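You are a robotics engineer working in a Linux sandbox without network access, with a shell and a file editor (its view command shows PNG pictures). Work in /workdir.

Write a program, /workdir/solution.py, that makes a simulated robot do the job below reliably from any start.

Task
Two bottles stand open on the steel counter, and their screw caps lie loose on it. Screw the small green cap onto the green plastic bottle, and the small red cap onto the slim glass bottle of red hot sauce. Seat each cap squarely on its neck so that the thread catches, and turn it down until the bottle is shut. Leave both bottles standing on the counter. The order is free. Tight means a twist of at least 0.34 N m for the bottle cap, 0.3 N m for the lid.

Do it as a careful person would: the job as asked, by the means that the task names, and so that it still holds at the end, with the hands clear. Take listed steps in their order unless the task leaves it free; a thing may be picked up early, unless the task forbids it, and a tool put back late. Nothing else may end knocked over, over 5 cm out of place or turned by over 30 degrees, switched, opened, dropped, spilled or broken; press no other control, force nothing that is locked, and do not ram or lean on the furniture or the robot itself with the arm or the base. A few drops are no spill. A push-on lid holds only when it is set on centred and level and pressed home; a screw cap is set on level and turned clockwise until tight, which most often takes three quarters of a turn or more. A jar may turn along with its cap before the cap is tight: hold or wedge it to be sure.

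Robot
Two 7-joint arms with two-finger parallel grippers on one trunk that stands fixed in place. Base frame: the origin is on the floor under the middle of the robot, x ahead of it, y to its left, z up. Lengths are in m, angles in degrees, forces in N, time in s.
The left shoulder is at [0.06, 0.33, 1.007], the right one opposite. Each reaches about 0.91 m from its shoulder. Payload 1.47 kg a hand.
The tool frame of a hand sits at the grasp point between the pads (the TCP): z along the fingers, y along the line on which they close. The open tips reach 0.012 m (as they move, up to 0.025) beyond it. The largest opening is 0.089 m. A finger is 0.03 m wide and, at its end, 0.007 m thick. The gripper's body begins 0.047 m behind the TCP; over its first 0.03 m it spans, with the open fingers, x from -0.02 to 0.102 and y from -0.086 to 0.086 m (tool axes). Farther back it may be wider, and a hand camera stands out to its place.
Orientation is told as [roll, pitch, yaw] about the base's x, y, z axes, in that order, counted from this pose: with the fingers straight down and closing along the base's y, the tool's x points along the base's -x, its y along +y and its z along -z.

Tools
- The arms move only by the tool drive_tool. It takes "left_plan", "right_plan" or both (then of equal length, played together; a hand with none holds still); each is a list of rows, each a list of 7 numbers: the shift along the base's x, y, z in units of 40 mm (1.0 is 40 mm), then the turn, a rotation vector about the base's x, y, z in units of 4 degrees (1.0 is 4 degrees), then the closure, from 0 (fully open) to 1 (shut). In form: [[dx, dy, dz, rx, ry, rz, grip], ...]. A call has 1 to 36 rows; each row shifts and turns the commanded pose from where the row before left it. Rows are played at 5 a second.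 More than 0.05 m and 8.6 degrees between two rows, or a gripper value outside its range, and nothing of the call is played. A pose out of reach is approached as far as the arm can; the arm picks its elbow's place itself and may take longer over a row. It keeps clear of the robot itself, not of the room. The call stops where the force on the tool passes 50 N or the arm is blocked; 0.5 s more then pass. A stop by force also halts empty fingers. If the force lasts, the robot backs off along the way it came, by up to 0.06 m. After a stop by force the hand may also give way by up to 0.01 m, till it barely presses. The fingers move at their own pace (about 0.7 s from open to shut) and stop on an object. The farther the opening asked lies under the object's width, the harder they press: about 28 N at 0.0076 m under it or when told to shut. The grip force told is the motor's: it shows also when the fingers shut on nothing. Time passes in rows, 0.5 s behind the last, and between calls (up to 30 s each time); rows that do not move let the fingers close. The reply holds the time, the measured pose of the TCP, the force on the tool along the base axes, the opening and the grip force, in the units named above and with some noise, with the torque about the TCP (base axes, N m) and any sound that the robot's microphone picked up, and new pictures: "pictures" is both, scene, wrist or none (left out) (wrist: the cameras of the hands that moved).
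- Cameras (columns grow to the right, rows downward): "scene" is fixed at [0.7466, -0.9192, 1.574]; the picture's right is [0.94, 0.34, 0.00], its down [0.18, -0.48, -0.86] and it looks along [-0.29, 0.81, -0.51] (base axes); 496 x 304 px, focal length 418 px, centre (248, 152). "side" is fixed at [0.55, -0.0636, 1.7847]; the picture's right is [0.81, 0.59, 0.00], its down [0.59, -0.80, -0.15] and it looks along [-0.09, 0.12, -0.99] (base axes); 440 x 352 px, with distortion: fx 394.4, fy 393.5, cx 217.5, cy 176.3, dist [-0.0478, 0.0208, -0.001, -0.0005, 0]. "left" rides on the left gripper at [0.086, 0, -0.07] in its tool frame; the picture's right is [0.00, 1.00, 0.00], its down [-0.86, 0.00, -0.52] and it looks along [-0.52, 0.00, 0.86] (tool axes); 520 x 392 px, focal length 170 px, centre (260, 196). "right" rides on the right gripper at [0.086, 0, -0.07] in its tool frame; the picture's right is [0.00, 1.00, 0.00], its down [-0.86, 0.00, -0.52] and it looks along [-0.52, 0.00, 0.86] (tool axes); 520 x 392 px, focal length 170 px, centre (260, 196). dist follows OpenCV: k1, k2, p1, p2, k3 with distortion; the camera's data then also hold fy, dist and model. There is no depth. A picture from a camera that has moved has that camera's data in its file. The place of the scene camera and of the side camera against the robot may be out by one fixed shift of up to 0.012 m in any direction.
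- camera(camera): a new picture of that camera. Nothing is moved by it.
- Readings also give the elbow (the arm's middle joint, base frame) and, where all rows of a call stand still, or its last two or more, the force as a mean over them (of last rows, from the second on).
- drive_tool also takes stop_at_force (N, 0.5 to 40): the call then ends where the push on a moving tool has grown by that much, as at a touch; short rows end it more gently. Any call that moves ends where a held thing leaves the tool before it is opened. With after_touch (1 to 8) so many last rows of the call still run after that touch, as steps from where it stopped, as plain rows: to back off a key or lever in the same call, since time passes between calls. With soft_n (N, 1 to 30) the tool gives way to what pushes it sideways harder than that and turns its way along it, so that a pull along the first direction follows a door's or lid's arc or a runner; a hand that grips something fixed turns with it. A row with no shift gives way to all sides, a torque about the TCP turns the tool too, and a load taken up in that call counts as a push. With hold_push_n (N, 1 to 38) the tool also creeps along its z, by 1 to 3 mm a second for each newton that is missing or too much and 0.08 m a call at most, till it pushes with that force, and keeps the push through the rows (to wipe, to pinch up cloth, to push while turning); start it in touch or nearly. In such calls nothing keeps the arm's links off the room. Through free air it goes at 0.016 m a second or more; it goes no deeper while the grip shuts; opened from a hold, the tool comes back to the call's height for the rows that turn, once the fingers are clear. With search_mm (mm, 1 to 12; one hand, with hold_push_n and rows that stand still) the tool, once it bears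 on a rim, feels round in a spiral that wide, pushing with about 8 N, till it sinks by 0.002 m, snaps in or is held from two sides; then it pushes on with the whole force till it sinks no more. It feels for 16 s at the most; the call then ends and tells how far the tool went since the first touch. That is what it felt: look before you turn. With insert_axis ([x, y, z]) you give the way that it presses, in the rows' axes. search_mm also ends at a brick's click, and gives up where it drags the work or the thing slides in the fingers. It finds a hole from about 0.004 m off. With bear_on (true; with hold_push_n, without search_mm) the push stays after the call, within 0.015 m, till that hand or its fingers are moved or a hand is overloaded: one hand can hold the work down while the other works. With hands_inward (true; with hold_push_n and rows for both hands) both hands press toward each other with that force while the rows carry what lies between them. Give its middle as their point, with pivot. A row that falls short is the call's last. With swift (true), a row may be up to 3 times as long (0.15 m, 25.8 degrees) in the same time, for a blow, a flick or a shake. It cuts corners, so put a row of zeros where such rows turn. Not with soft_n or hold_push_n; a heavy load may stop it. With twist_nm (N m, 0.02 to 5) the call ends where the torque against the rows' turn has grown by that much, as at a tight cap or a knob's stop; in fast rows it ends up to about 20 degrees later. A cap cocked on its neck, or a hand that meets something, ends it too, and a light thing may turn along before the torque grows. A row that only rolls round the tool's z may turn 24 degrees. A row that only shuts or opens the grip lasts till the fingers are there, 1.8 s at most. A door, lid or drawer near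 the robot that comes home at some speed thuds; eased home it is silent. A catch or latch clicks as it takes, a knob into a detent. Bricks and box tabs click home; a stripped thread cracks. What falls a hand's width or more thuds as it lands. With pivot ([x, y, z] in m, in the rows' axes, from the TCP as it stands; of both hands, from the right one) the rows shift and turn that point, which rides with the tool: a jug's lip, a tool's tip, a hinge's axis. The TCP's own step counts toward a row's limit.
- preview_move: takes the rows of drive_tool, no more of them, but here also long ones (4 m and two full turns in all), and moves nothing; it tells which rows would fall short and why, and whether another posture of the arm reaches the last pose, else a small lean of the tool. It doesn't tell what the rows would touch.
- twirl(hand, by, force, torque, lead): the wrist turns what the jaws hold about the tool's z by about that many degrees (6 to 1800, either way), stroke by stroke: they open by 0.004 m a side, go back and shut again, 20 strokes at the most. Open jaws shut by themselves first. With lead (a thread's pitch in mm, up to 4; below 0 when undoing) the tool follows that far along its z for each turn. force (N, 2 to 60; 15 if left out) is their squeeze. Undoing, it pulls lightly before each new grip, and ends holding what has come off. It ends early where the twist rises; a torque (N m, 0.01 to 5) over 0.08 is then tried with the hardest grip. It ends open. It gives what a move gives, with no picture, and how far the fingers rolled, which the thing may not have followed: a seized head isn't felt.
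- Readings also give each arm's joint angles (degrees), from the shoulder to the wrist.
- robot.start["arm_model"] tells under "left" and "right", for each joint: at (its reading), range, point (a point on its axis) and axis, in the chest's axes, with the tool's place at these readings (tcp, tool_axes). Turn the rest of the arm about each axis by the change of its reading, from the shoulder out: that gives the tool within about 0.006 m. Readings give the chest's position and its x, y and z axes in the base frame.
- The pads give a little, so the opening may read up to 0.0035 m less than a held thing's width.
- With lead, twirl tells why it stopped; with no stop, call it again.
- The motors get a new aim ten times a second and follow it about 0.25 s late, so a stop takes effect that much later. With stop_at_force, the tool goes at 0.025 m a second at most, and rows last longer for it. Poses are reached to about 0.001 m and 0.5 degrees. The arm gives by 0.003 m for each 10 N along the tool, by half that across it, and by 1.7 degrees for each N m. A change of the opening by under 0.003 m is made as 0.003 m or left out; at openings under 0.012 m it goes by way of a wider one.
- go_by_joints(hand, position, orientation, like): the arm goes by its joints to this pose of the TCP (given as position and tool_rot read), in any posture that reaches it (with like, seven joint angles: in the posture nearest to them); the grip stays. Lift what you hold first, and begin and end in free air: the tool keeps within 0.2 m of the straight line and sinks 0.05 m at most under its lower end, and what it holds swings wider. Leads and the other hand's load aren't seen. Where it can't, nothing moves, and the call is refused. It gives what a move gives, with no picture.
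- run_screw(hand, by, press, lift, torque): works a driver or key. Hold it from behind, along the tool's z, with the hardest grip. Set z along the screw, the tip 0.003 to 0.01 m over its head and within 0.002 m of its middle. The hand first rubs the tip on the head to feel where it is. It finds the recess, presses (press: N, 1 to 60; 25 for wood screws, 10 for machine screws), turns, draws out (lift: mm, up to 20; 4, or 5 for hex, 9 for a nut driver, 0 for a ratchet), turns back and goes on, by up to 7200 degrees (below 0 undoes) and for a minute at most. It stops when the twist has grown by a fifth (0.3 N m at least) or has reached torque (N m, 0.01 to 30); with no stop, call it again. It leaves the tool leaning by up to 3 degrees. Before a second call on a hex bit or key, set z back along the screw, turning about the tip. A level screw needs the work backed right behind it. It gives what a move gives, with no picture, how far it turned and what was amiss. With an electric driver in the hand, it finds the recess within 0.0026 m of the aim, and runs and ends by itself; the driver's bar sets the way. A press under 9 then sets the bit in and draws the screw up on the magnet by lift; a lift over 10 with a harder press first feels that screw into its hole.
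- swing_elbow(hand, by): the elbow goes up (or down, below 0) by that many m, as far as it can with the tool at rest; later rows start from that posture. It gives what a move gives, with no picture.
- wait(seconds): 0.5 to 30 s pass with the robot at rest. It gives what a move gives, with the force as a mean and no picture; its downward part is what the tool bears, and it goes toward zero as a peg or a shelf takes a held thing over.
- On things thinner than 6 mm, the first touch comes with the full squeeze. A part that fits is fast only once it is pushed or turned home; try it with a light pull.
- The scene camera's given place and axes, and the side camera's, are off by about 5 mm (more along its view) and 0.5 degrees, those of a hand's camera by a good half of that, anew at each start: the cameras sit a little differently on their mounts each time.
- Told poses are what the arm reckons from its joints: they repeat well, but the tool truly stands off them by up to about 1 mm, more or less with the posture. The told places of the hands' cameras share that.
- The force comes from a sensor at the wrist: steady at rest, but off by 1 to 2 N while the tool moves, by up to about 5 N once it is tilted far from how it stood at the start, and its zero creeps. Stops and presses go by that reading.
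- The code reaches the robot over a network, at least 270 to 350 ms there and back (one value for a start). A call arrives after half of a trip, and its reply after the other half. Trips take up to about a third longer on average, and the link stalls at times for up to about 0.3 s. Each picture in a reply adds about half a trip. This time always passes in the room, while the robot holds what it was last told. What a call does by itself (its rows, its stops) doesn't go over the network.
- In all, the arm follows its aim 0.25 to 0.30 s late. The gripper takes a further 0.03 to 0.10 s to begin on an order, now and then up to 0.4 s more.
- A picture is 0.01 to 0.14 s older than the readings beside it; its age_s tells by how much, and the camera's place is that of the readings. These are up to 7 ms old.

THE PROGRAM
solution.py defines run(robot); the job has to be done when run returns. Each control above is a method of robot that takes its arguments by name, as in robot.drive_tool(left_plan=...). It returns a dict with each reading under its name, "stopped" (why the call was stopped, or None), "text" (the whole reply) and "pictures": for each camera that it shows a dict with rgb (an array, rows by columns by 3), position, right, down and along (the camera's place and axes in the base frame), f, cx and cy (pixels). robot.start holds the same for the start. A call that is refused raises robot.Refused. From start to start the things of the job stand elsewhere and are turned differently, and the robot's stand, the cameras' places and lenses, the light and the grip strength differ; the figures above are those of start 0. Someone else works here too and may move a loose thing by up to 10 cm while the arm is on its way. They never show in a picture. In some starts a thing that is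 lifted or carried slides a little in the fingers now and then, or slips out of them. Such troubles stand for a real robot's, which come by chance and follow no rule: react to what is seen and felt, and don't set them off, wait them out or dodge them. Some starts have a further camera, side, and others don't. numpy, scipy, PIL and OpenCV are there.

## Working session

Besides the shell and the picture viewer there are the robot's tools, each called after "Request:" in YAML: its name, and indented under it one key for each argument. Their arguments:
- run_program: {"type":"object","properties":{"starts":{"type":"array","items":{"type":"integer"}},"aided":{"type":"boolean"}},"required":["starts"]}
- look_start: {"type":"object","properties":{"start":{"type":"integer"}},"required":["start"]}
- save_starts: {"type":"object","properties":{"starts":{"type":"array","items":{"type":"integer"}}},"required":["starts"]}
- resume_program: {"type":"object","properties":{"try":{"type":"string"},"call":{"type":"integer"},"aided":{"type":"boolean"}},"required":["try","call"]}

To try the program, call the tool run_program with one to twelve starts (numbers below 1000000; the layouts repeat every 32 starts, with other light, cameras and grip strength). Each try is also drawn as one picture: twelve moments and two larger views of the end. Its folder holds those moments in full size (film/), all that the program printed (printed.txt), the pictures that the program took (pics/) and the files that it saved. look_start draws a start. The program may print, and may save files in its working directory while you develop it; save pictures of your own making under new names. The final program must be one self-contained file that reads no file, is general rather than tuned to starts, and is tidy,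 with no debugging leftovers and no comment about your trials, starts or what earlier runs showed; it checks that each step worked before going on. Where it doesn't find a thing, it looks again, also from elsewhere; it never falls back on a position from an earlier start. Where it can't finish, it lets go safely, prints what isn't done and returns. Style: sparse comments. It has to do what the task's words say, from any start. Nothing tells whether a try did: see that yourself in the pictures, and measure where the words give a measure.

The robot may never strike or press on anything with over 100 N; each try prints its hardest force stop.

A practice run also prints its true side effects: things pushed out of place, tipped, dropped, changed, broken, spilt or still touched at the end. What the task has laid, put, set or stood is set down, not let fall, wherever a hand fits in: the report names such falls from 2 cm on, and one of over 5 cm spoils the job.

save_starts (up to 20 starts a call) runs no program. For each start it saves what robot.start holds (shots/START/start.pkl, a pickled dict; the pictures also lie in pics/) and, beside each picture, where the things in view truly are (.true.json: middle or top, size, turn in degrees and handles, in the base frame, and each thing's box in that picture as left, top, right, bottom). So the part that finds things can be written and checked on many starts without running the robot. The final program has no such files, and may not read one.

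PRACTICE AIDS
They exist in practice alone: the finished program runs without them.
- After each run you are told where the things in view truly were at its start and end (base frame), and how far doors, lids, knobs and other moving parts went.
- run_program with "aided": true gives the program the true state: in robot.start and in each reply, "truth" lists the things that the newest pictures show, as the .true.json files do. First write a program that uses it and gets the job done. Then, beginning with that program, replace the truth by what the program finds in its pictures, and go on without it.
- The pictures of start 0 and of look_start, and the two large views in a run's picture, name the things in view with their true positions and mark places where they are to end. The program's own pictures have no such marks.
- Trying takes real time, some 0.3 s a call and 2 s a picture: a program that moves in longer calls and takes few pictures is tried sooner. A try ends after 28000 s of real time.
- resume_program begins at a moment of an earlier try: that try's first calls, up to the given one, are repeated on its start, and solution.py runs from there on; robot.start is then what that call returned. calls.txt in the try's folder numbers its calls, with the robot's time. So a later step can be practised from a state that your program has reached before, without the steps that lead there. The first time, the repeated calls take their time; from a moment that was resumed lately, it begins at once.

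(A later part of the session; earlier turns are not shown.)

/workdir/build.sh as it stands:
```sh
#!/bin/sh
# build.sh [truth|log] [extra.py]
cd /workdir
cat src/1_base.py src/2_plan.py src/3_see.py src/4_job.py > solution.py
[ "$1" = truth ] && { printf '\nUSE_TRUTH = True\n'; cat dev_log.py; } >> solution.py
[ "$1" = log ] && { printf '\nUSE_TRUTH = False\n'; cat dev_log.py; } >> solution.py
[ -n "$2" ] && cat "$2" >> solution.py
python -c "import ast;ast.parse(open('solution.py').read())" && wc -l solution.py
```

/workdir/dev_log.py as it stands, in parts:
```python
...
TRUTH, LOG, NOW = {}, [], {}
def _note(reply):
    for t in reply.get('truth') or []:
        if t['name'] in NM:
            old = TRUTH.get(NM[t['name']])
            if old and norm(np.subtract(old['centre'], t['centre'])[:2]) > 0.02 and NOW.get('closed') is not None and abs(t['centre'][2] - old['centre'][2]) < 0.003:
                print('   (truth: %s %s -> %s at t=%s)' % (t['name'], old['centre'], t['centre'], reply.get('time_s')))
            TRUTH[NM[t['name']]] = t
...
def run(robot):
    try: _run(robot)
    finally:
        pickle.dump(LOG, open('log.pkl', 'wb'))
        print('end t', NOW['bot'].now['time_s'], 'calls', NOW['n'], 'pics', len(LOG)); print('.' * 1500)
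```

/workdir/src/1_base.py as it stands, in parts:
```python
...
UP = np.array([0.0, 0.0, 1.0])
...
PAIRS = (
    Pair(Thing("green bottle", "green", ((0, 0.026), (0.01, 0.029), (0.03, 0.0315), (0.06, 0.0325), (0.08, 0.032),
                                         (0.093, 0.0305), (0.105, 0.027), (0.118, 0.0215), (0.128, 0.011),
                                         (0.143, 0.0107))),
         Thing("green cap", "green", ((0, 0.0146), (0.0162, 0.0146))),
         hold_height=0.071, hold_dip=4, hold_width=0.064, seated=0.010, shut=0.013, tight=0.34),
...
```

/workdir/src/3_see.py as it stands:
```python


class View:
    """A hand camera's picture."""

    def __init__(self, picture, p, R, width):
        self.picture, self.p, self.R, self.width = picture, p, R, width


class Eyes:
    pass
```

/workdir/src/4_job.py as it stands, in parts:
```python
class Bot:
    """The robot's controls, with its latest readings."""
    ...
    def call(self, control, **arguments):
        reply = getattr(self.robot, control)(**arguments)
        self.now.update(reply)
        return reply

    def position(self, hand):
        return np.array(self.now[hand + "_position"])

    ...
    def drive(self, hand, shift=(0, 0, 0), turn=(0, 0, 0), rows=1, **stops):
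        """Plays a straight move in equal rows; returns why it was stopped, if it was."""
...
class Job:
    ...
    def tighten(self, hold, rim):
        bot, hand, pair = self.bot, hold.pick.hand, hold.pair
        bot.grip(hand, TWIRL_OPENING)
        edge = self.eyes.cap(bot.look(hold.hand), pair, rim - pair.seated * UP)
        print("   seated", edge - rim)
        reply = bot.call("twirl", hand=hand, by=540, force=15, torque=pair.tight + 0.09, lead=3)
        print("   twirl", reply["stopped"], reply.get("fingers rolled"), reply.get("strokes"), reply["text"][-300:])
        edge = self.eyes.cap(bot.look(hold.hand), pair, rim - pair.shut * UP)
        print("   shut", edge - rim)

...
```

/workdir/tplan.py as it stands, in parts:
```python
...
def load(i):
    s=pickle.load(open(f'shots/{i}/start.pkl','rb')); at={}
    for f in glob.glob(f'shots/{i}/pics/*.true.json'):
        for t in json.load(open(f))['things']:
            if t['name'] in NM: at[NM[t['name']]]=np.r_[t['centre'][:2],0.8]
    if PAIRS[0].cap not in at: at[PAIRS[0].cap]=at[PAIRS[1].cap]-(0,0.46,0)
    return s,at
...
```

View /workdir/runs/012_start0/film.png

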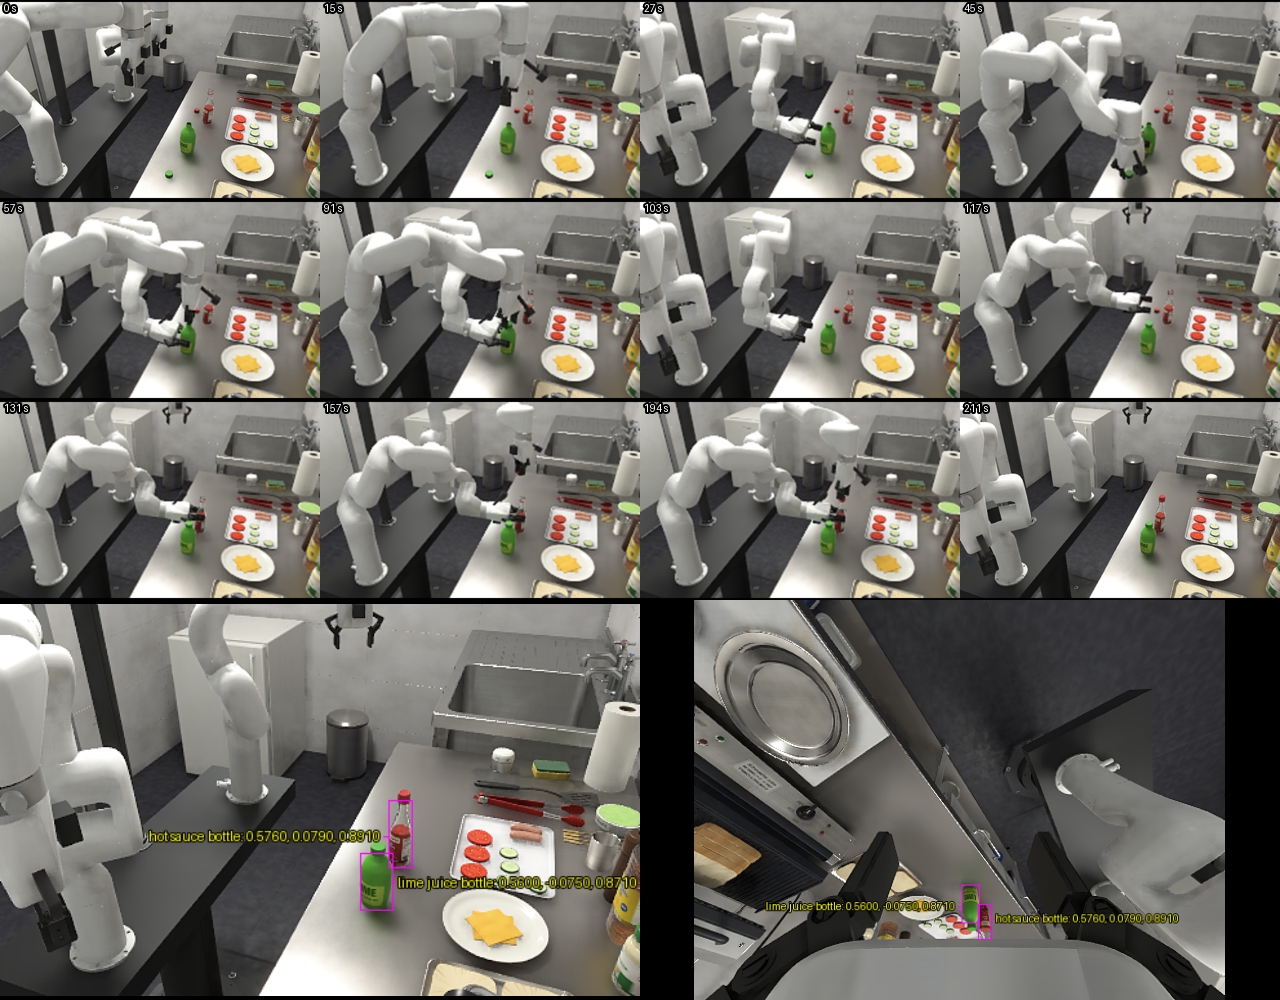

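```bash
cd /workdir && cut -c1-200 runs/012_start0/printed.txt | head -12; cut -c1-110 runs/012_start0/calls.txt | sed -n 1,58p
```

```text
green cap left 0.0 [0. 0. 0.] True
   (truth: bottle cap [0.529, -0.23, 0.982] -> [0.56, -0.075, 0.983] at t=56.0)
   depth 0.009100000000000108
   seated [ 0.      0.     -0.0101]
   [stop] call 42 t 91.0 twirl the twist at the wrist rose to the torque asked for
   twirl the twist at the wrist rose to the torque asked for 260.0 4 ce: 0.1
right_joint angles: [19.0, 17.7, 9.4, 95.7, -3.2, 66.6, 57.8]
right_elbow: [0.188, -0.277, 1.27]
chest position: [0.0002, 0.0, 1.0069]
chest axes: [[1.0, 0.0, 0.0], [0.0, 1.0, 0.0], [0.0, 0.0, 1.0]]
fingers rolled: 260.0
strokes: 4
1 1.1 s drive_tool
2 2.8 s drive_tool
3 7.0 s go_by_joints
4 7.3 s camera
5 11.6 s go_by_joints
6 11.9 s camera
7 14.5 s go_by_joints
8 17.0 s go_by_joints
9 21.9 s go_by_joints
10 22.2 s camera
11 24.8 s drive_tool
12 25.1 s camera
13 26.9 s drive_tool
14 27.2 s camera
15 29.0 s drive_tool
16 29.4 s camera
17 30.6 s drive_tool
18 32.5 s drive_tool
19 32.9 s camera
20 36.1 s go_by_joints
21 38.3 s drive_tool
22 38.6 s camera
23 40.9 s drive_tool
24 41.2 s camera
25 42.8 s drive_tool
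26 43.2 s camera
27 45.1 s drive_tool
28 45.5 s camera
29 46.7 s drive_tool
30 49.0 s drive_tool
31 50.0 s drive_tool
32 51.5 s drive_tool
33 53.7 s drive_tool
34 56.0 s drive_tool
35 57.3 s drive_tool
36 57.6 s camera
37 58.8 s drive_tool
38 59.1 s camera
39 63.2 s drive_tool
40 64.5 s drive_tool
41 64.8 s camera
42 91.0 s twirl
43 91.3 s camera
44 93.0 s drive_tool
45 94.9 s drive_tool
46 96.3 s drive_tool
47 99.5 s go_by_joints
48 100.7 s drive_tool
49 102.9 s drive_tool
50 105.4 s drive_tool
51 108.7 s go_by_joints
52 114.0 s go_by_joints
53 114.3 s camera
54 117.0 s drive_tool
55 117.4 s camera
56 120.0 s drive_tool
57 120.3 s camera
58 122.1 s drive_tool
```

```bash
cd /workdir && sed -i 's/, reply.get("strokes"), reply\["text"\]\[-300:\])/, reply.get("strokes"))/' src/4_job.py && python - <<'E'
s=open('dev_log.py').read()
s=s.replace("and abs(t['centre'][2] - old['centre'][2]) < 0.003:","and t['centre'][2] < 0.9 and old['centre'][2] < 0.9:")
s=s.replace("print('.' * 1500)","print('.' * 1200)")
open('dev_log.py','w').write(s)
E
./build.sh truth
```

```text
767 solution.py
```

Request:
run_program:
  starts: [1,2,3,4,5,6,7,8,9,10,11,12]
  aided: true

```text
start 1: the program ran to its end; ended at 214 s after 108 calls; force stops 0; side effects: none; picture: runs/013_start1/film.png
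truly, at the start (base frame, m): lime juice bottle middle [0.559, 0.019, 0.871], turned -168.0 degrees; hot sauce bottle middle [0.477, 0.135, 0.891], turned -16.0 degrees; lid middle [0.53, 0.23, 0.809], turned 180.0 degrees; bottle cap middle [0.53, -0.23, 0.808], turned 180.0 degrees
truly, at the end (base frame, m): lime juice bottle middle [0.559, 0.019, 0.871], turned -168.0 degrees; hot sauce bottle middle [0.477, 0.11, 0.891], turned -15.0 degrees
truly, parts that move: right counter drawer slides from 0 (shut) to 380 (open) mm: 0 at the start, 0 to 0 on the way, 0 at the end; left counter drawer slides from 0 (shut) to 380 (open) mm: 0 at the start, 0 to 0 on the way, 0 at the end
green cap left 25.0 [0. 0. 0.] True
   depth 0.009700000000000042
   seated [ 0.      0.     -0.0101]
   [stop] call 49 t 95.7 twirl the twist at the wrist rose to the torque asked for
   twirl the twist at the wrist rose to the torque asked for 254.0 4
   shut [ 0.      0.     -0.0131]
red cap right 0.0 [ 0.    -0.025  0.   ] True
   (truth: hot sauce bottle [0.477, 0.135, 0.895] -> [0.476, 0.111, 0.895] at t=131.8)
   depth 0.01165000000000016
   seated [ 0.001   0.     -0.0112]
   [stop] call 99 t 196.9 twirl the twist at the wrist rose to the torque asked for
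   twirl the twist at the wrist rose to the torque asked for 258.0 4
   shut [ 0.001   0.     -0.0142]
end t 214.3 calls 108 pics 34
................................................................................................................................................................................................................................................................................................................................................................................................................................................................................................................................................................................................................................................................................................................................................................................................................................................................................................................................................................................................................................................................................................................................................................................................................................................

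start 2: the program ran to its end; ended at 229 s after 114 calls; force stops 0; side effects: none; picture: runs/013_start2/film.png
truly, at the start (base frame, m): lime juice bottle middle [0.5, -0.106, 0.871], turned -91.0 degrees; hot sauce bottle middle [0.472, 0.166, 0.891], turned -151.0 degrees; lid middle [0.53, 0.23, 0.809], turned 180.0 degrees; bottle cap middle [0.53, -0.23, 0.808], turned 180.0 degrees
truly, at the end (base frame, m): lime juice bottle middle [0.498, -0.107, 0.871], turned -96.0 degrees; hot sauce bottle middle [0.471, 0.116, 0.891], turned -159.0 degrees
truly, parts that move: right counter drawer slides from 0 (shut) to 380 (open) mm: 0 at the start, 0 to 0 on the way, 0 at the end; left counter drawer slides from 0 (shut) to 380 (open) mm: 0 at the start, 0 to 0 on the way, 0 at the end
green cap left 0.0 [0. 0. 0.] True
   depth 0.009700000000000042
   seated [ 0.      0.     -0.0101]
   [stop] call 48 t 99.0 twirl the twist at the wrist rose to the torque asked for
   twirl the twist at the wrist rose to the torque asked for 250.0 4
   shut [-0.002   0.     -0.0131]
red cap right 5.0 [ 0.   -0.05  0.  ] True
   (truth: hot sauce bottle [0.473, 0.167, 0.894] -> [0.471, 0.114, 0.896] at t=137.1)
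   depth 0.01165000000000016
   seated [ 0.001   0.     -0.0122]
   [stop] call 105 t 210.7 twirl the twist at the wrist rose to the torque asked for
   twirl the twist at the wrist rose to the torque asked for 258.0 4
   shut [ 0.      0.     -0.0142]
end t 228.4 calls 114 pics 37
................................................................................................................................................................................................................................................................................................................................................................................................................................................................................................................................................................................................................................................................................................................................................................................................................................................................................................................................................................................................................................................................................................................................................................................................................................................

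start 3: the program ran to its end; ended at 217 s after 98 calls; force stops 0; side effects: none; picture: runs/013_start3/film.png
truly, at the start (base frame, m): lime juice bottle middle [0.561, -0.007, 0.871], turned 9.0 degrees; hot sauce bottle middle [0.401, -0.089, 0.891], turned 86.0 degrees; lid middle [0.48, 0.23, 0.809], turned 180.0 degrees; bottle cap middle [0.48, -0.23, 0.808], turned 180.0 degrees
truly, at the end (base frame, m): lime juice bottle middle [0.56, -0.004, 0.871], turned -1.0 degrees; hot sauce bottle middle [0.401, -0.089, 0.891], turned 90.0 degrees
truly, parts that move: right counter drawer slides from 0 (shut) to 380 (open) mm: 0 at the start, 0 to 0 on the way, 0 at the end; left counter drawer slides from 0 (shut) to 380 (open) mm: 0 at the start, 0 to 0 on the way, 0 at the end
red cap right -45.0 [0. 0. 0.] True
   depth 0.011950000000000127
   seated [ 0.      0.     -0.0112]
   [stop] call 48 t 100.5 twirl the twist at the wrist rose to the torque asked for
   twirl the twist at the wrist rose to the torque asked for 248.0 4
   shut [ 0.      0.     -0.0142]
green cap left -85.0 [0. 0. 0.] True
   depth 0.009400000000000075
   seated [ 0.      0.     -0.0101]
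   [stop] call 89 t 198.3 twirl the twist at the wrist rose to the torque asked for
   twirl the twist at the wrist rose to the torque asked for 247.0 4
   shut [-0.001   0.003  -0.0131]
end t 217.1 calls 98 pics 32
................................................................................................................................................................................................................................................................................................................................................................................................................................................................................................................................................................................................................................................................................................................................................................................................................................................................................................................................................................................................................................................................................................................................................................................................................................................

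start 4: the program ran to its end; ended at 274 s after 126 calls; force stops 0; side effects: none; picture: runs/013_start4/film.png
truly, at the start (base frame, m): lime juice bottle middle [0.589, 0.179, 0.871], turned -142.0 degrees; hot sauce bottle middle [0.481, 0.035, 0.891], turned 34.0 degrees; bottle cap middle [0.53, -0.18, 0.808], turned 180.0 degrees; slice of bread middle [0.761, -0.213, 0.81]; lid middle [0.53, 0.28, 0.809], turned 180.0 degrees; slice of cheese middle [0.8, -0.025, 0.811]; slice of cheese middle [0.8, -0.025, 0.808]; side plate middle [0.8, -0.025, 0.81], turned 180.0 degrees
truly, at the end (base frame, m): lime juice bottle middle [0.489, 0.131, 0.871], turned -152.0 degrees; hot sauce bottle middle [0.482, 0.01, 0.891], turned 31.0 degrees
truly, parts that move: right counter drawer slides from 0 (shut) to 380 (open) mm: 0 at the start, 0 to 0 on the way, 0 at the end; left counter drawer slides from 0 (shut) to 380 (open) mm: 0 at the start, 0 to 0 on the way, 0 at the end
red cap right -15.0 [0. 0. 0.] True
   depth 0.012550000000000061
   seated [ 0.     -0.001  -0.0112]
   [stop] call 49 t 101.2 twirl the twist at the wrist rose to the torque asked for
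   twirl the twist at the wrist rose to the torque asked for 258.0 4
   shut [ 0.      0.     -0.0142]
red cap right -15.0 [ 0.    -0.025  0.   ] False
   (truth: hot sauce bottle [0.48, 0.035, 0.895] -> [0.482, 0.009, 0.895] at t=141.7)
green cap left -75.0 [-0.1  -0.05  0.  ] True
   (truth: lime juice bottle [0.588, 0.179, 0.875] -> [0.489, 0.129, 0.876] at t=176.2)
   depth 0.009099999999999997
   seated [-0.001   0.     -0.0101]
   [stop] call 117 t 253.6 twirl the twist at the wrist rose to the torque asked for
   twirl the twist at the wrist rose to the torque asked for 262.0 4
   shut [-0.001   0.002  -0.0131]
end t 274.1 calls 126 pics 38
................................................................................................................................................................................................................................................................................................................................................................................................................................................................................................................................................................................................................................................................................................................................................................................................................................................................................................................................................................................................................................................................................................................................................................................................................................................

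start 5: the program ran to its end; ended at 209 s after 103 calls; force stops 0; side effects: none; picture: runs/013_start5/film.png
truly, at the start (base frame, m): lime juice bottle middle [0.533, -0.08, 0.871], turned -39.0 degrees; hot sauce bottle middle [0.631, 0.152, 0.891], turned 164.0 degrees; lid middle [0.53, 0.23, 0.809], turned 180.0 degrees; bottle cap middle [0.53, -0.23, 0.808], turned 180.0 degrees
truly, at the end (base frame, m): lime juice bottle middle [0.531, -0.079, 0.871], turned -38.0 degrees; hot sauce bottle middle [0.608, 0.074, 0.891], turned 170.0 degrees
truly, parts that move: right counter drawer slides from 0 (shut) to 380 (open) mm: 0 at the start, 0 to 0 on the way, 0 at the end; left counter drawer slides from 0 (shut) to 380 (open) mm: 0 at the start, 0 to 0 on the way, 0 at the end
green cap left -5.0 [0. 0. 0.] True
   depth 0.01000000000000012
   seated [ 0.      0.     -0.0101]
   [stop] call 44 t 89.2 twirl the twist at the wrist rose to the torque asked for
   twirl the twist at the wrist rose to the torque asked for 250.0 4
   shut [-0.002   0.     -0.0131]
red cap right 5.0 [-0.025 -0.075  0.   ] True
   (truth: hot sauce bottle [0.631, 0.151, 0.895] -> [0.608, 0.074, 0.896] at t=127.0)
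   depth 0.011250000000000204
   seated [ 0.      0.     -0.0112]
   [stop] call 94 t 192.2 twirl the twist at the wrist rose to the torque asked for
   twirl the twist at the wrist rose to the torque asked for 253.0 4
   shut [ 0.      0.     -0.0142]
end t 208.5 calls 103 pics 32
................................................................................................................................................................................................................................................................................................................................................................................................................................................................................................................................................................................................................................................................................................................................................................................................................................................................................................................................................................................................................................................................................................................................................................................................................................................

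start 6: the program ran to its end; ended at 223 s after 96 calls; force stops 0; side effects: none; picture: runs/013_start6/film.png
truly, at the start (base frame, m): lime juice bottle middle [0.567, -0.004, 0.871], turned -144.0 degrees; hot sauce bottle middle [0.421, -0.066, 0.891], turned 88.0 degrees; lid middle [0.48, 0.23, 0.809], turned 180.0 degrees; bottle cap middle [0.48, -0.23, 0.808], turned 180.0 degrees
truly, at the end (base frame, m): lime juice bottle middle [0.567, -0.004, 0.871], turned -137.0 degrees; hot sauce bottle middle [0.421, -0.065, 0.891], turned 94.0 degrees
truly, parts that move: right counter drawer slides from 0 (shut) to 380 (open) mm: 0 at the start, 0 to 0 on the way, 0 at the end; left counter drawer slides from 0 (shut) to 380 (open) mm: 0 at the start, 0 to 0 on the way, 0 at the end
red cap right -40.0 [0. 0. 0.] True
   depth 0.012050000000000116
   seated [ 0.      0.     -0.0122]
   [stop] call 44 t 97.5 twirl the twist at the wrist rose to the torque asked for
   twirl the twist at the wrist rose to the torque asked for 247.0 4
   shut [-0.001   0.     -0.0142]
green cap left -85.0 [0. 0. 0.] True
   depth 0.009500000000000064
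   seated [ 0.      0.     -0.0101]
   [stop] call 87 t 202.4 twirl the twist at the wrist rose to the torque asked for
   twirl the twist at the wrist rose to the torque asked for 246.0 4
   shut [ 0.      0.     -0.0131]
end t 222.4 calls 96 pics 31
................................................................................................................................................................................................................................................................................................................................................................................................................................................................................................................................................................................................................................................................................................................................................................................................................................................................................................................................................................................................................................................................................................................................................................................................................................................

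start 7: the program ran to its end; ended at 231 s after 108 calls; force stops 0; side effects: none; picture: runs/013_start7/film.png
truly, at the start (base frame, m): lime juice bottle middle [0.512, -0.242, 0.871], turned 76.0 degrees; hot sauce bottle middle [0.564, -0.078, 0.891], turned -11.0 degrees; lid middle [0.58, 0.28, 0.809], turned 180.0 degrees; bottle cap middle [0.58, -0.18, 0.808], turned 180.0 degrees
truly, at the end (base frame, m): lime juice bottle middle [0.508, -0.294, 0.871], turned 82.0 degrees; hot sauce bottle middle [0.514, -0.078, 0.891], turned -10.0 degrees; bottle cap middle [0.508, -0.294, 0.938], turned -104.0 degrees
truly, parts that move: right counter drawer slides from 0 (shut) to 380 (open) mm: 0 at the start, 0 to 0 on the way, 0 at the end; left counter drawer slides from 0 (shut) to 380 (open) mm: 0 at the start, 0 to 0 on the way, 0 at the end; left press dial turns from 0 (shut) to 240 (open) degrees: 0 at the start, 0 to 0 on the way, 0 at the end
red cap right -25.0 [-0.05  0.    0.  ] True
   (truth: hot sauce bottle [0.564, -0.078, 0.895] -> [0.514, -0.078, 0.896] at t=41.0)
   depth 0.011550000000000171
   seated [ 0.      0.     -0.0112]
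   [stop] call 49 t 109.3 twirl the twist at the wrist rose to the torque asked for
   twirl the twist at the wrist rose to the torque asked for 242.0 4
   shut [ 0.      0.     -0.0142]
green cap left -20.0 [ 0.   -0.05  0.  ] True
   (truth: lime juice bottle [0.513, -0.242, 0.874] -> [0.507, -0.294, 0.876] at t=147.7)
   depth 0.010300000000000087
   seated [ 0.      0.     -0.0101]
   [stop] call 99 t 213.0 twirl the twist at the wrist rose to the torque asked for
   twirl the twist at the wrist rose to the torque asked for 260.0 4
   shut [ 0.      0.     -0.0131]
end t 230.8 calls 108 pics 32
................................................................................................................................................................................................................................................................................................................................................................................................................................................................................................................................................................................................................................................................................................................................................................................................................................................................................................................................................................................................................................................................................................................................................................................................................................................

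start 8: the program ran to its end; ended at 255 s after 121 calls; force stops 0; side effects: lime bottle was pushed out of place; picture: runs/013_start8/film.png
truly, at the start (base frame, m): lime juice bottle middle [0.549, 0.029, 0.871], turned 174.0 degrees; hot sauce bottle middle [0.54, 0.117, 0.891], turned 15.0 degrees; lid middle [0.53, 0.23, 0.809], turned 180.0 degrees; bottle cap middle [0.53, -0.23, 0.808], turned 180.0 degrees
truly, at the end (base frame, m): lime juice bottle middle [0.549, -0.147, 0.871], turned 173.0 degrees; hot sauce bottle middle [0.541, 0.069, 0.891], turned 15.0 degrees
truly, parts that move: right counter drawer slides from 0 (shut) to 380 (open) mm: 0 at the start, 0 to 0 on the way, 0 at the end; left counter drawer slides from 0 (shut) to 380 (open) mm: 0 at the start, 0 to 0 on the way, 0 at the end
green cap left 45.0 [0. 0. 0.] True
   depth 0.010100000000000109
   seated [ 0.      0.     -0.0101]
   [stop] call 44 t 96.2 twirl the twist at the wrist rose to the torque asked for
   twirl the twist at the wrist rose to the torque asked for 247.0 4
   shut [ 0.      0.     -0.0131]
green cap right 85.0 [ 0.    -0.175  0.   ] False
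   (truth: lime juice bottle [0.549, 0.031, 0.875] -> [0.548, -0.147, 0.877] at t=138.4)
red cap right 0.0 [ 0.   -0.05  0.  ] True
   (truth: hot sauce bottle [0.539, 0.117, 0.894] -> [0.54, 0.069, 0.896] at t=171.0)
   depth 0.01175000000000015
   seated [ 0.      0.001  -0.0112]
   [stop] call 112 t 236.6 twirl the twist at the wrist rose to the torque asked for
   twirl the twist at the wrist rose to the torque asked for 241.0 4
   shut [ 0.      0.001  -0.0142]
end t 254.7 calls 121 pics 36
................................................................................................................................................................................................................................................................................................................................................................................................................................................................................................................................................................................................................................................................................................................................................................................................................................................................................................................................................................................................................................................................................................................................................................................................................................................

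start 9: the program ran to its end; ended at 371 s after 213 calls; force stops 0; side effects: lime bottle/cap tipped; lime bottle/cap on the floor; picture: runs/013_start9/film.png
truly, at the start (base frame, m): lime juice bottle middle [0.574, -0.016, 0.871], turned 29.0 degrees; hot sauce bottle middle [0.472, 0.116, 0.891], turned 150.0 degrees; lid middle [0.53, 0.28, 0.809], turned 180.0 degrees; bottle cap middle [0.53, -0.18, 0.808], turned 180.0 degrees
truly, at the end (base frame, m): lime juice bottle middle [0.574, -0.016, 0.871], turned 30.0 degrees; hot sauce bottle middle [0.472, 0.116, 0.891], turned 150.0 degrees
truly, parts that move: right counter drawer slides from 0 (shut) to 380 (open) mm: 0 at the start, 0 to 0 on the way, 0 at the end; left counter drawer slides from 0 (shut) to 380 (open) mm: 0 at the start, 0 to 0 on the way, 0 at the end
red cap right 0.0 [0. 0. 0.] True
   depth 0.011250000000000204
   seated [ 0.001   0.     -0.0112]
   [stop] call 42 t 91.6 twirl the twist at the wrist rose to the torque asked for
   twirl the twist at the wrist rose to the torque asked for 258.0 4
   shut [ 0.      0.     -0.0142]
green cap left 5.0 [0. 0. 0.] True
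   (truth: bottle cap [0.53, -0.18, 0.808] -> [0.45, -0.253, 0.828] at t=144.1)
   [stop] call 76 t 144.1 drive_tool stopped in row 7 (right hand): the held thing left the tool; the commanded pose is now the measured one
Starting over: the green cap has left the fingers
green cap left 15.0 [0. 0. 0.] True
Starting over: the green cap is not between the fingers
green cap left 15.0 [0. 0. 0.] True
Starting over: the green cap is not between the fingers
green cap left 15.0 [0. 0. 0.] True
Starting over: the green cap is not between the fingers
end t 370.9 calls 213 pics 66
................................................................................................................................................................................................................................................................................................................................................................................................................................................................................................................................................................................................................................................................................................................................................................................................................................................................................................................................................................................................................................................................................................................................................................................................................................................

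start 10: the program ran to its end; ended at 228 s after 114 calls; force stops 0; side effects: none; picture: runs/013_start10/film.png
truly, at the start (base frame, m): lime juice bottle middle [0.484, -0.21, 0.871], turned -78.0 degrees; hot sauce bottle middle [0.603, -0.028, 0.891], turned 134.0 degrees; lid middle [0.53, 0.18, 0.809], turned 180.0 degrees; bottle cap middle [0.53, -0.28, 0.808], turned 180.0 degrees
truly, at the end (base frame, m): lime juice bottle middle [0.485, -0.158, 0.871], turned -87.0 degrees; hot sauce bottle middle [0.552, -0.03, 0.891], turned 133.0 degrees
truly, parts that move: right counter drawer slides from 0 (shut) to 380 (open) mm: 0 at the start, 0 to 0 on the way, 0 at the end; left counter drawer slides from 0 (shut) to 380 (open) mm: 0 at the start, 0 to 0 on the way, 0 at the end
green cap left -10.0 [0.   0.05 0.  ] True
   (truth: lime juice bottle [0.484, -0.21, 0.875] -> [0.486, -0.158, 0.872] at t=37.6)
   depth 0.00990000000000002
   seated [ 0.      0.     -0.0101]
   [stop] call 49 t 103.5 twirl the twist at the wrist rose to the torque asked for
   twirl the twist at the wrist rose to the torque asked for 249.0 4
   shut [-0.001   0.     -0.0131]
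red cap right -15.0 [-0.05  0.    0.  ] True
   (truth: hot sauce bottle [0.603, -0.028, 0.894] -> [0.551, -0.029, 0.897] at t=139.2)
   depth 0.012050000000000005
   seated [ 0.001   0.     -0.0112]
   [stop] call 105 t 210.8 twirl the twist at the wrist rose to the torque asked for
   twirl the twist at the wrist rose to the torque asked for 252.0 4
   shut [ 0.      0.     -0.0142]
end t 228.1 calls 114 pics 35
................................................................................................................................................................................................................................................................................................................................................................................................................................................................................................................................................................................................................................................................................................................................................................................................................................................................................................................................................................................................................................................................................................................................................................................................................................................

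start 11: the program ran to its end; ended at 234 s after 119 calls; force stops 0; side effects: none; picture: runs/013_start11/film.png
truly, at the start (base frame, m): lime juice bottle middle [0.678, -0.255, 0.871], turned -159.0 degrees; hot sauce bottle middle [0.587, -0.016, 0.891], turned 45.0 degrees; lid middle [0.58, 0.18, 0.809], turned -180.0 degrees
truly, at the end (base frame, m): lime juice bottle middle [0.629, -0.134, 0.871], turned -159.0 degrees; hot sauce bottle middle [0.586, 0.031, 0.891], turned 46.0 degrees
truly, parts that move: right counter drawer slides from 0 (shut) to 380 (open) mm: 0 at the start, 0 to 0 on the way, 0 at the end; left counter drawer slides from 0 (shut) to 380 (open) mm: 0 at the start, 0 to 0 on the way, 0 at the end
red cap right 75.0 [0.   0.05 0.  ] True
   (truth: hot sauce bottle [0.587, -0.016, 0.895] -> [0.587, 0.031, 0.895] at t=41.5)
   depth 0.012150000000000105
   seated [ 0.      0.     -0.0112]
   [stop] call 56 t 104.9 twirl the twist at the wrist rose to the torque asked for
   twirl the twist at the wrist rose to the torque asked for 233.0 3
   shut [ 0.      0.     -0.0142]
green cap left -30.0 [-0.05   0.125  0.   ] True
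   (truth: lime juice bottle [0.678, -0.254, 0.875] -> [0.629, -0.133, 0.877] at t=146.5)
   depth 0.009800000000000142
   seated [ 0.001   0.     -0.0101]
   [stop] call 110 t 215.9 twirl the twist at the wrist rose to the torque asked for
   twirl the twist at the wrist rose to the torque asked for 240.0 4
   shut [ 0.      0.     -0.0131]
end t 234.3 calls 119 pics 37
................................................................................................................................................................................................................................................................................................................................................................................................................................................................................................................................................................................................................................................................................................................................................................................................................................................................................................................................................................................................................................................................................................................................................................................................................................................

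start 12: the program ran to its end; ended at 216 s after 103 calls; force stops 0; side effects: none; picture: runs/013_start12/film.png
truly, at the start (base frame, m): lime juice bottle middle [0.474, 0.09, 0.871], turned -137.0 degrees; hot sauce bottle middle [0.465, 0.357, 0.891], turned -37.0 degrees; lid middle [0.53, 0.28, 0.809], turned 180.0 degrees; bottle cap middle [0.53, -0.18, 0.808], turned 180.0 degrees
truly, at the end (base frame, m): lime juice bottle middle [0.475, 0.09, 0.871], turned -136.0 degrees; hot sauce bottle middle [0.465, 0.439, 0.891], turned -35.0 degrees; lid middle [0.465, 0.439, 0.978], turned -61.0 degrees
truly, parts that move: right counter drawer slides from 0 (shut) to 380 (open) mm: 0 at the start, 0 to 0 on the way, 0 at the end; left counter drawer slides from 0 (shut) to 380 (open) mm: 0 at the start, 0 to 0 on the way, 0 at the end; dial turns from 0 (shut) to 355 (open) degrees: 0 at the start, 0 to 0 on the way, 0 at the end
green cap left 45.0 [0. 0. 0.] True
   depth 0.009300000000000086
   seated [ 0.001   0.     -0.0101]
   [stop] call 44 t 95.4 twirl the twist at the wrist rose to the torque asked for
   twirl the twist at the wrist rose to the torque asked for 263.0 4
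   shut [ 0.001  -0.001  -0.0131]
red cap right 40.0 [0.    0.075 0.   ] True
   (truth: hot sauce bottle [0.465, 0.357, 0.893] -> [0.464, 0.439, 0.897] at t=134.0)
   depth 0.011050000000000226
   seated [ 0.      0.     -0.0112]
   [stop] call 94 t 197.4 twirl the twist at the wrist rose to the torque asked for
   twirl the twist at the wrist rose to the torque asked for 257.0 4
   shut [ 0.      0.     -0.0142]
end t 215.6 calls 103 pics 32
................................................................................................................................................................................................................................................................................................................................................................................................................................................................................................................................................................................................................................................................................................................................................................................................................................................................................................................................................................................................................................................................................................................................................................................................................................................
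```

```bash
cd /workdir
sed -n 66,84p runs/013_start9/calls.txt; ls runs/013_start9/film; python - <<'E'
import pickle,cv2,numpy as np
L=pickle.load(open('runs/013_start9/log.pkl','rb'))
for i,e in enumerate(L):
    if 60<e['call']<100: print(i,e['call'],e['hand'],e['now']['time_s'],e['now']['right_position'],e['now']['right_grip_width'],e['now']['right_grip_force'],e['truth'].get('green cap'))
E
```

```text
66 131.3 s drive_tool
67 131.7 s camera
68 133.2 s drive_tool
69 133.7 s camera
70 135.3 s drive_tool
71 135.6 s camera
72 136.7 s drive_tool
73 138.9 s drive_tool
74 139.9 s drive_tool
75 141.7 s drive_tool
76 144.1 s drive_tool
77 146.3 s drive_tool
78 147.6 s drive_tool
79 147.9 s camera
80 149.5 s drive_tool
81 151.0 s drive_tool
82 152.5 s drive_tool
83 154.8 s go_by_joints
84 156.1 s drive_tool
00_0s.png
01_18s.png
02_42s.png
03_60s.png
04_97s.png
05_121s.png
06_144s.png
07_182s.png
08_215s.png
09_255s.png
10_319s.png
11_371s.png
21 62 left 122.8 [0.3003, -0.6002, 1.1505] 0.0888 0.1 {'name': 'bottle cap', 'centre': [0.53, -0.18, 0.808], 'size': [0.029, 0.029, 0.016], 'yaw': 180.0, 'tilt': 0, 'foot_top_z': [0.8, 0.816]}
22 65 right 128.7 [0.5311, -0.1793, 1.0534] 0.0455 0.0 {'name': 'bottle cap', 'centre': [0.53, -0.18, 0.808], 'size': [0.029, 0.029, 0.016], 'yaw': 180.0, 'tilt': 0, 'foot_top_z': [0.8, 0.816]}
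23 67 right 131.3 [0.5304, -0.1801, 0.9234] 0.0455 0.1 {'name': 'bottle cap', 'centre': [0.53, -0.18, 0.808], 'size': [0.029, 0.029, 0.016], 'yaw': 180.0, 'tilt': 0, 'foot_top_z': [0.8, 0.816]}
24 69 right 133.2 [0.5295, -0.1799, 0.8528] 0.0455 0.1 {'name': 'bottle cap', 'centre': [0.53, -0.18, 0.808], 'size': [0.029, 0.029, 0.016], 'yaw': 180.0, 'tilt': 0, 'foot_top_z': [0.8, 0.816]}
25 71 right 135.3 [0.5302, -0.1808, 0.8289] 0.0455 0.0 {'name': 'bottle cap', 'centre': [0.53, -0.18, 0.808], 'size': [0.029, 0.029, 0.016], 'yaw': 180.0, 'tilt': 0, 'foot_top_z': [0.8, 0.816]}
26 79 left 147.6 [0.5744, -0.0162, 0.9877] 0.0 19.8 {'name': 'bottle cap', 'centre': [0.45, -0.253, 0.828], 'size': [0.029, 0.029, 0.016], 'yaw': 177.0, 'tilt': 21, 'foot_top_z': [0.813, 0.843]}
27 89 left 166.7 [0.2999, -0.6, 1.1497] 0.0884 0.0 {'name': 'bottle cap', 'centre': [0.45, -0.253, 0.828], 'size': [0.029, 0.029, 0.016], 'yaw': 177.0, 'tilt': 21, 'foot_top_z': [0.813, 0.843]}
28 91 right 170.2 [0.5797, -0.191, 1.1395] 0.0884 0.1 {'name': 'bottle cap', 'centre': [0.45, -0.253, 0.828], 'size': [0.029, 0.029, 0.016], 'yaw': 177.0, 'tilt': 21, 'foot_top_z': [0.813, 0.843]}
29 93 left 173.2 [0.5802, -0.1919, 1.14] 0.0884 0.2 {'name': 'bottle cap', 'centre': [0.45, -0.253, 0.828], 'size': [0.029, 0.029, 0.016], 'yaw': 177.0, 'tilt': 21, 'foot_top_z': [0.813, 0.843]}
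30 95 right 175.6 [0.4397, -0.2214, 1.14] 0.0884 0.0 {'name': 'bottle cap', 'centre': [0.45, -0.253, 0.828], 'size': [0.029, 0.029, 0.016], 'yaw': 177.0, 'tilt': 21, 'foot_top_z': [0.813, 0.843]}
31 99 left 186.5 [0.3006, -0.5996, 1.1501] 0.0884 0.1 {'name': 'bottle cap', 'centre': [0.45, -0.253, 0.828], 'size': [0.029, 0.029, 0.016], 'yaw': 177.0, 'tilt': 21, 'foot_top_z': [0.813, 0.843]}
```

View /workdir/runs/013_start9/film.png

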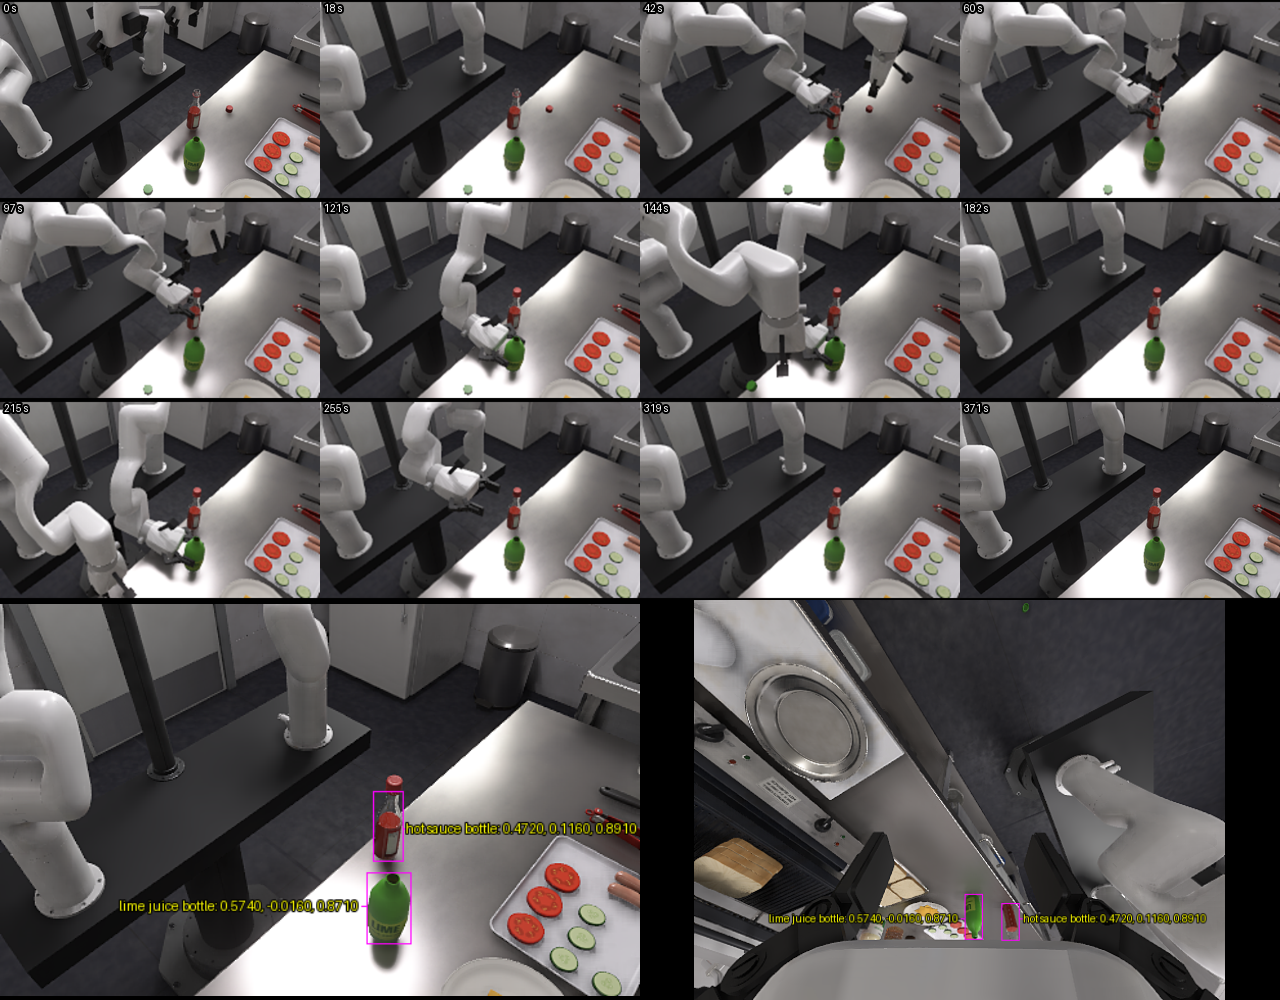

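```bash
cd /workdir && cat > x1.py <<'E'

def run(robot):
    b = Bot(robot); h = 'right'; b.closure = {'left': 1.0, 'right': 1.0}
    def show(tag):
        t = TRUTH.get(PAIRS[0].cap); n = b.now
        print(tag, n['time_s'], b.position(h), n[h + '_grip_width'], n[h + '_grip_force'], n[h + '_wrist_force'], t and (t['centre'], t['tilt'], t['yaw']))
    show('start')
    for i in range(12):
        st = b.drive(h, 0.015 * UP)
        show(i)
        if st: break
    for i in range(3):
        b.call('camera', camera='right'); show('w')
    print('.' * 300)
E
./build.sh truth x1.py
```

```text
781 solution.py
```

Request:
resume_program:
  try: "runs/013_start9"
  call: 75
  aided: true

```text
start 9: the program ran to its end; ended at 156 s after 15 calls; force stops 0; side effects: lime bottle is still touched; lime bottle/cap is still touched; picture: runs/014_start9/film.png
truly, at the start (base frame, m): lime juice bottle middle [0.574, -0.016, 0.871], turned 29.0 degrees; hot sauce bottle middle [0.472, 0.116, 0.891], turned 150.0 degrees; lid middle [0.53, 0.28, 0.809], turned 180.0 degrees; bottle cap middle [0.53, -0.18, 0.808], turned 180.0 degrees
truly, at the end (base frame, m): lime juice bottle middle [0.574, -0.016, 0.872], turned 29.0 degrees; hot sauce bottle middle [0.472, 0.116, 0.891], turned 150.0 degrees; bottle cap middle [0.53, -0.18, 0.982], turned -175.0 degrees; lid middle [0.472, 0.116, 0.978], turned -101.0 degrees; right counter drawer middle [0.604, -0.103, 0.676], slid to 0.0 (shut 0.0, open 0.38); slice of cheese middle [0.8, -0.025, 0.811]; slice of cheese middle [0.8, -0.025, 0.808]; side plate middle [0.8, -0.025, 0.81], turned 180.0 degrees; slice of tomato middle [0.745, 0.14, 0.808], turned 180.0 degrees; slice of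 bread middle [0.761, -0.213, 0.81]; slice of cucumber middle [0.815, 0.13, 0.807], turned 180.0 degrees; slice of tomato middle [0.745, 0.21, 0.808], turned -140.0 degrees; slice of cucumber middle [0.82, 0.185, 0.807], turned -130.0 degrees; slice of bread middle [0.761, -0.329, 0.81]; slice of tomato middle [0.745, 0.28, 0.808], turned -100.0 degrees; salad tray middle [0.805, 0.235, 0.807], turned 180.0 degrees
truly, parts that move: right counter drawer slides from 0 (shut) to 380 (open) mm: 0 at the start, 0 to 0 on the way, 0 at the end; left counter drawer slides from 0 (shut) to 380 (open) mm: 0 at the start, 0 to 0 on the way, 0 at the end
start 141.7 [ 0.5298 -0.1798  0.8288] 0.0287 28.0 [-0.4, -0.5, -0.2] ([0.53, -0.18, 0.808], 0, -180.0)
0 142.7 [ 0.5298 -0.1798  0.8441] 0.0287 28.2 [-0.4, -0.4, -0.2] ([0.53, -0.18, 0.823], 0, -180.0)
1 143.8 [ 0.5293 -0.1797  0.859 ] 0.0287 27.8 [-0.2, -0.4, 0.0] ([0.53, -0.18, 0.838], 0, -180.0)
2 144.9 [ 0.5295 -0.1799  0.8734] 0.0287 27.8 [-0.5, -0.5, 0.3] ([0.53, -0.18, 0.853], 0, -180.0)
3 145.9 [ 0.5292 -0.1801  0.8887] 0.0287 27.7 [-0.1, -0.4, -0.1] ([0.53, -0.18, 0.868], 0, -180.0)
4 147.0 [ 0.5301 -0.1794  0.9043] 0.0287 27.7 [-0.3, -0.3, -0.2] ([0.53, -0.18, 0.884], 0, -180.0)
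5 148.1 [ 0.5297 -0.18    0.9177] 0.0287 27.6 [-0.4, -0.4, -0.2] ([0.53, -0.18, 0.897], 0, -180.0)
6 149.2 [ 0.5291 -0.1801  0.9333] 0.0287 1.0 [-0.4, -0.5, -0.4] ([0.529, -0.18, 0.906], 0, -178.0)
7 150.2 [ 0.5295 -0.1794  0.9482] 0.0287 27.3 [-0.2, -0.3, -0.3] ([0.53, -0.18, 0.922], 0, -175.0)
8 151.2 [ 0.5295 -0.1797  0.9638] 0.0287 28.1 [-0.3, -0.4, -0.1] ([0.53, -0.18, 0.938], 0, -175.0)
9 152.3 [ 0.5293 -0.1799  0.9784] 0.0287 27.9 [-0.3, -0.3, -0.2] ([0.53, -0.18, 0.952], 0, -175.0)
10 153.4 [ 0.5301 -0.1798  0.9941] 0.0287 28.2 [-0.5, -0.5, 0.1] ([0.53, -0.18, 0.968], 0, -175.0)
11 154.5 [ 0.5293 -0.1798  1.0088] 0.0287 28.1 [-0.3, -0.5, -0.2] ([0.53, -0.18, 0.983], 0, -175.0)
w 154.5 [ 0.5293 -0.1798  1.0088] 0.0287 28.1 [-0.3, -0.5, -0.2] ([0.53, -0.18, 0.983], 0, -175.0)
w 154.5 [ 0.5293 -0.1798  1.0088] 0.0287 28.1 [-0.3, -0.5, -0.2] ([0.53, -0.18, 0.982], 0, -175.0)
w 154.5 [ 0.5293 -0.1798  1.0088] 0.0287 28.1 [-0.3, -0.5, -0.2] ([0.53, -0.18, 0.982], 0, -175.0)
............................................................................................................................................................................................................................................................................................................
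```

```bash
cd /workdir && cat > slips.py <<'E'
import pickle,glob,sys,numpy as np
O={'left':'right','right':'left'}
for f in sorted(sum([glob.glob(f'runs/{a}*/log.pkl') for a in sys.argv[1:]],[])):
    L=pickle.load(open(f,'rb')); seen=set(); out=[]
    for e in L:
        for u in e['uses']:
            if u[0]=='cap' and u[1] not in seen:
                seen.add(u[1]); t=e['truth'][u[1]]; p=np.array(e['now'][O[e['hand']]+'_position'])
                out.append(f"{u[1][0]} dz {1e3*(t['centre'][2]-t['size'][2]/2-p[2]+.0238):.1f} dxy {(1e3*(t['centre'][:2]-p[:2])).round(1)} tilt {t['tilt']} F {e['now'][O[e['hand']]+'_grip_force']}")
    print(f.split('/')[1],' | '.join(out))
E
python slips.py 012 013
```

```text
012_start0 g dz -5.2 dxy [-0.2 -0.8] tilt 1 F 27.6 | r dz -12.5 dxy [ 0.3 -0.2] tilt 0 F 27.9
013_start1 g dz -4.3 dxy [-0.1  0.1] tilt 0 F 28.2 | r dz -4.5 dxy [-1.2  1. ] tilt 0 F 27.9
013_start10 g dz -1.1 dxy [-0.1 -0.2] tilt 0 F 28.1 | r dz -4.7 dxy [-0.1 -0.2] tilt 0 F 28.3
013_start11 r dz -5.6 dxy [0.2 0.2] tilt 0 F 27.3 | g dz -4.7 dxy [ 0.8 -0.6] tilt 1 F 26.5
013_start12 g dz -4.2 dxy [-0.6 -0.2] tilt 0 F 27.7 | r dz -5.3 dxy [-0.5  0.3] tilt 0 F 27.7
013_start2 g dz -3.7 dxy [0.1 0.8] tilt 0 F 27.9 | r dz -5.6 dxy [-1.  -0.7] tilt 0 F 28.1
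013_start3 r dz -4.3 dxy [-0.8 -0.8] tilt 0 F 27.0 | g dz -10.8 dxy [-0.4 -0.4] tilt 0 F 27.9
013_start4 r dz -5.9 dxy [0.  0.4] tilt 0 F 28.0 | g dz -5.3 dxy [ 0.2 -0.4] tilt 0 F 28.4
013_start5 g dz -10.8 dxy [0.5 0.6] tilt 0 F 27.1 | r dz -5.0 dxy [-0.2  0.1] tilt 2 F 26.4
013_start6 r dz -2.6 dxy [-0.1  0. ] tilt 0 F 28.1 | g dz 0.2 dxy [-1.   0.5] tilt 0 F 27.0
013_start7 r dz -4.4 dxy [ 0.4 -0.8] tilt 0 F 27.6 | g dz -2.6 dxy [0.4 1.1] tilt 0 F 28.0
013_start8 g dz -4.3 dxy [ 0.3 -0.1] tilt 1 F 27.2 | r dz -5.6 dxy [-0.1 -0.3] tilt 0 F 28.0
013_start9 r dz -4.8 dxy [-0.6  0.2] tilt 0 F 28.5 | g dz -143.9 dxy [-124.4 -236.8] tilt 21 F 19.8
```

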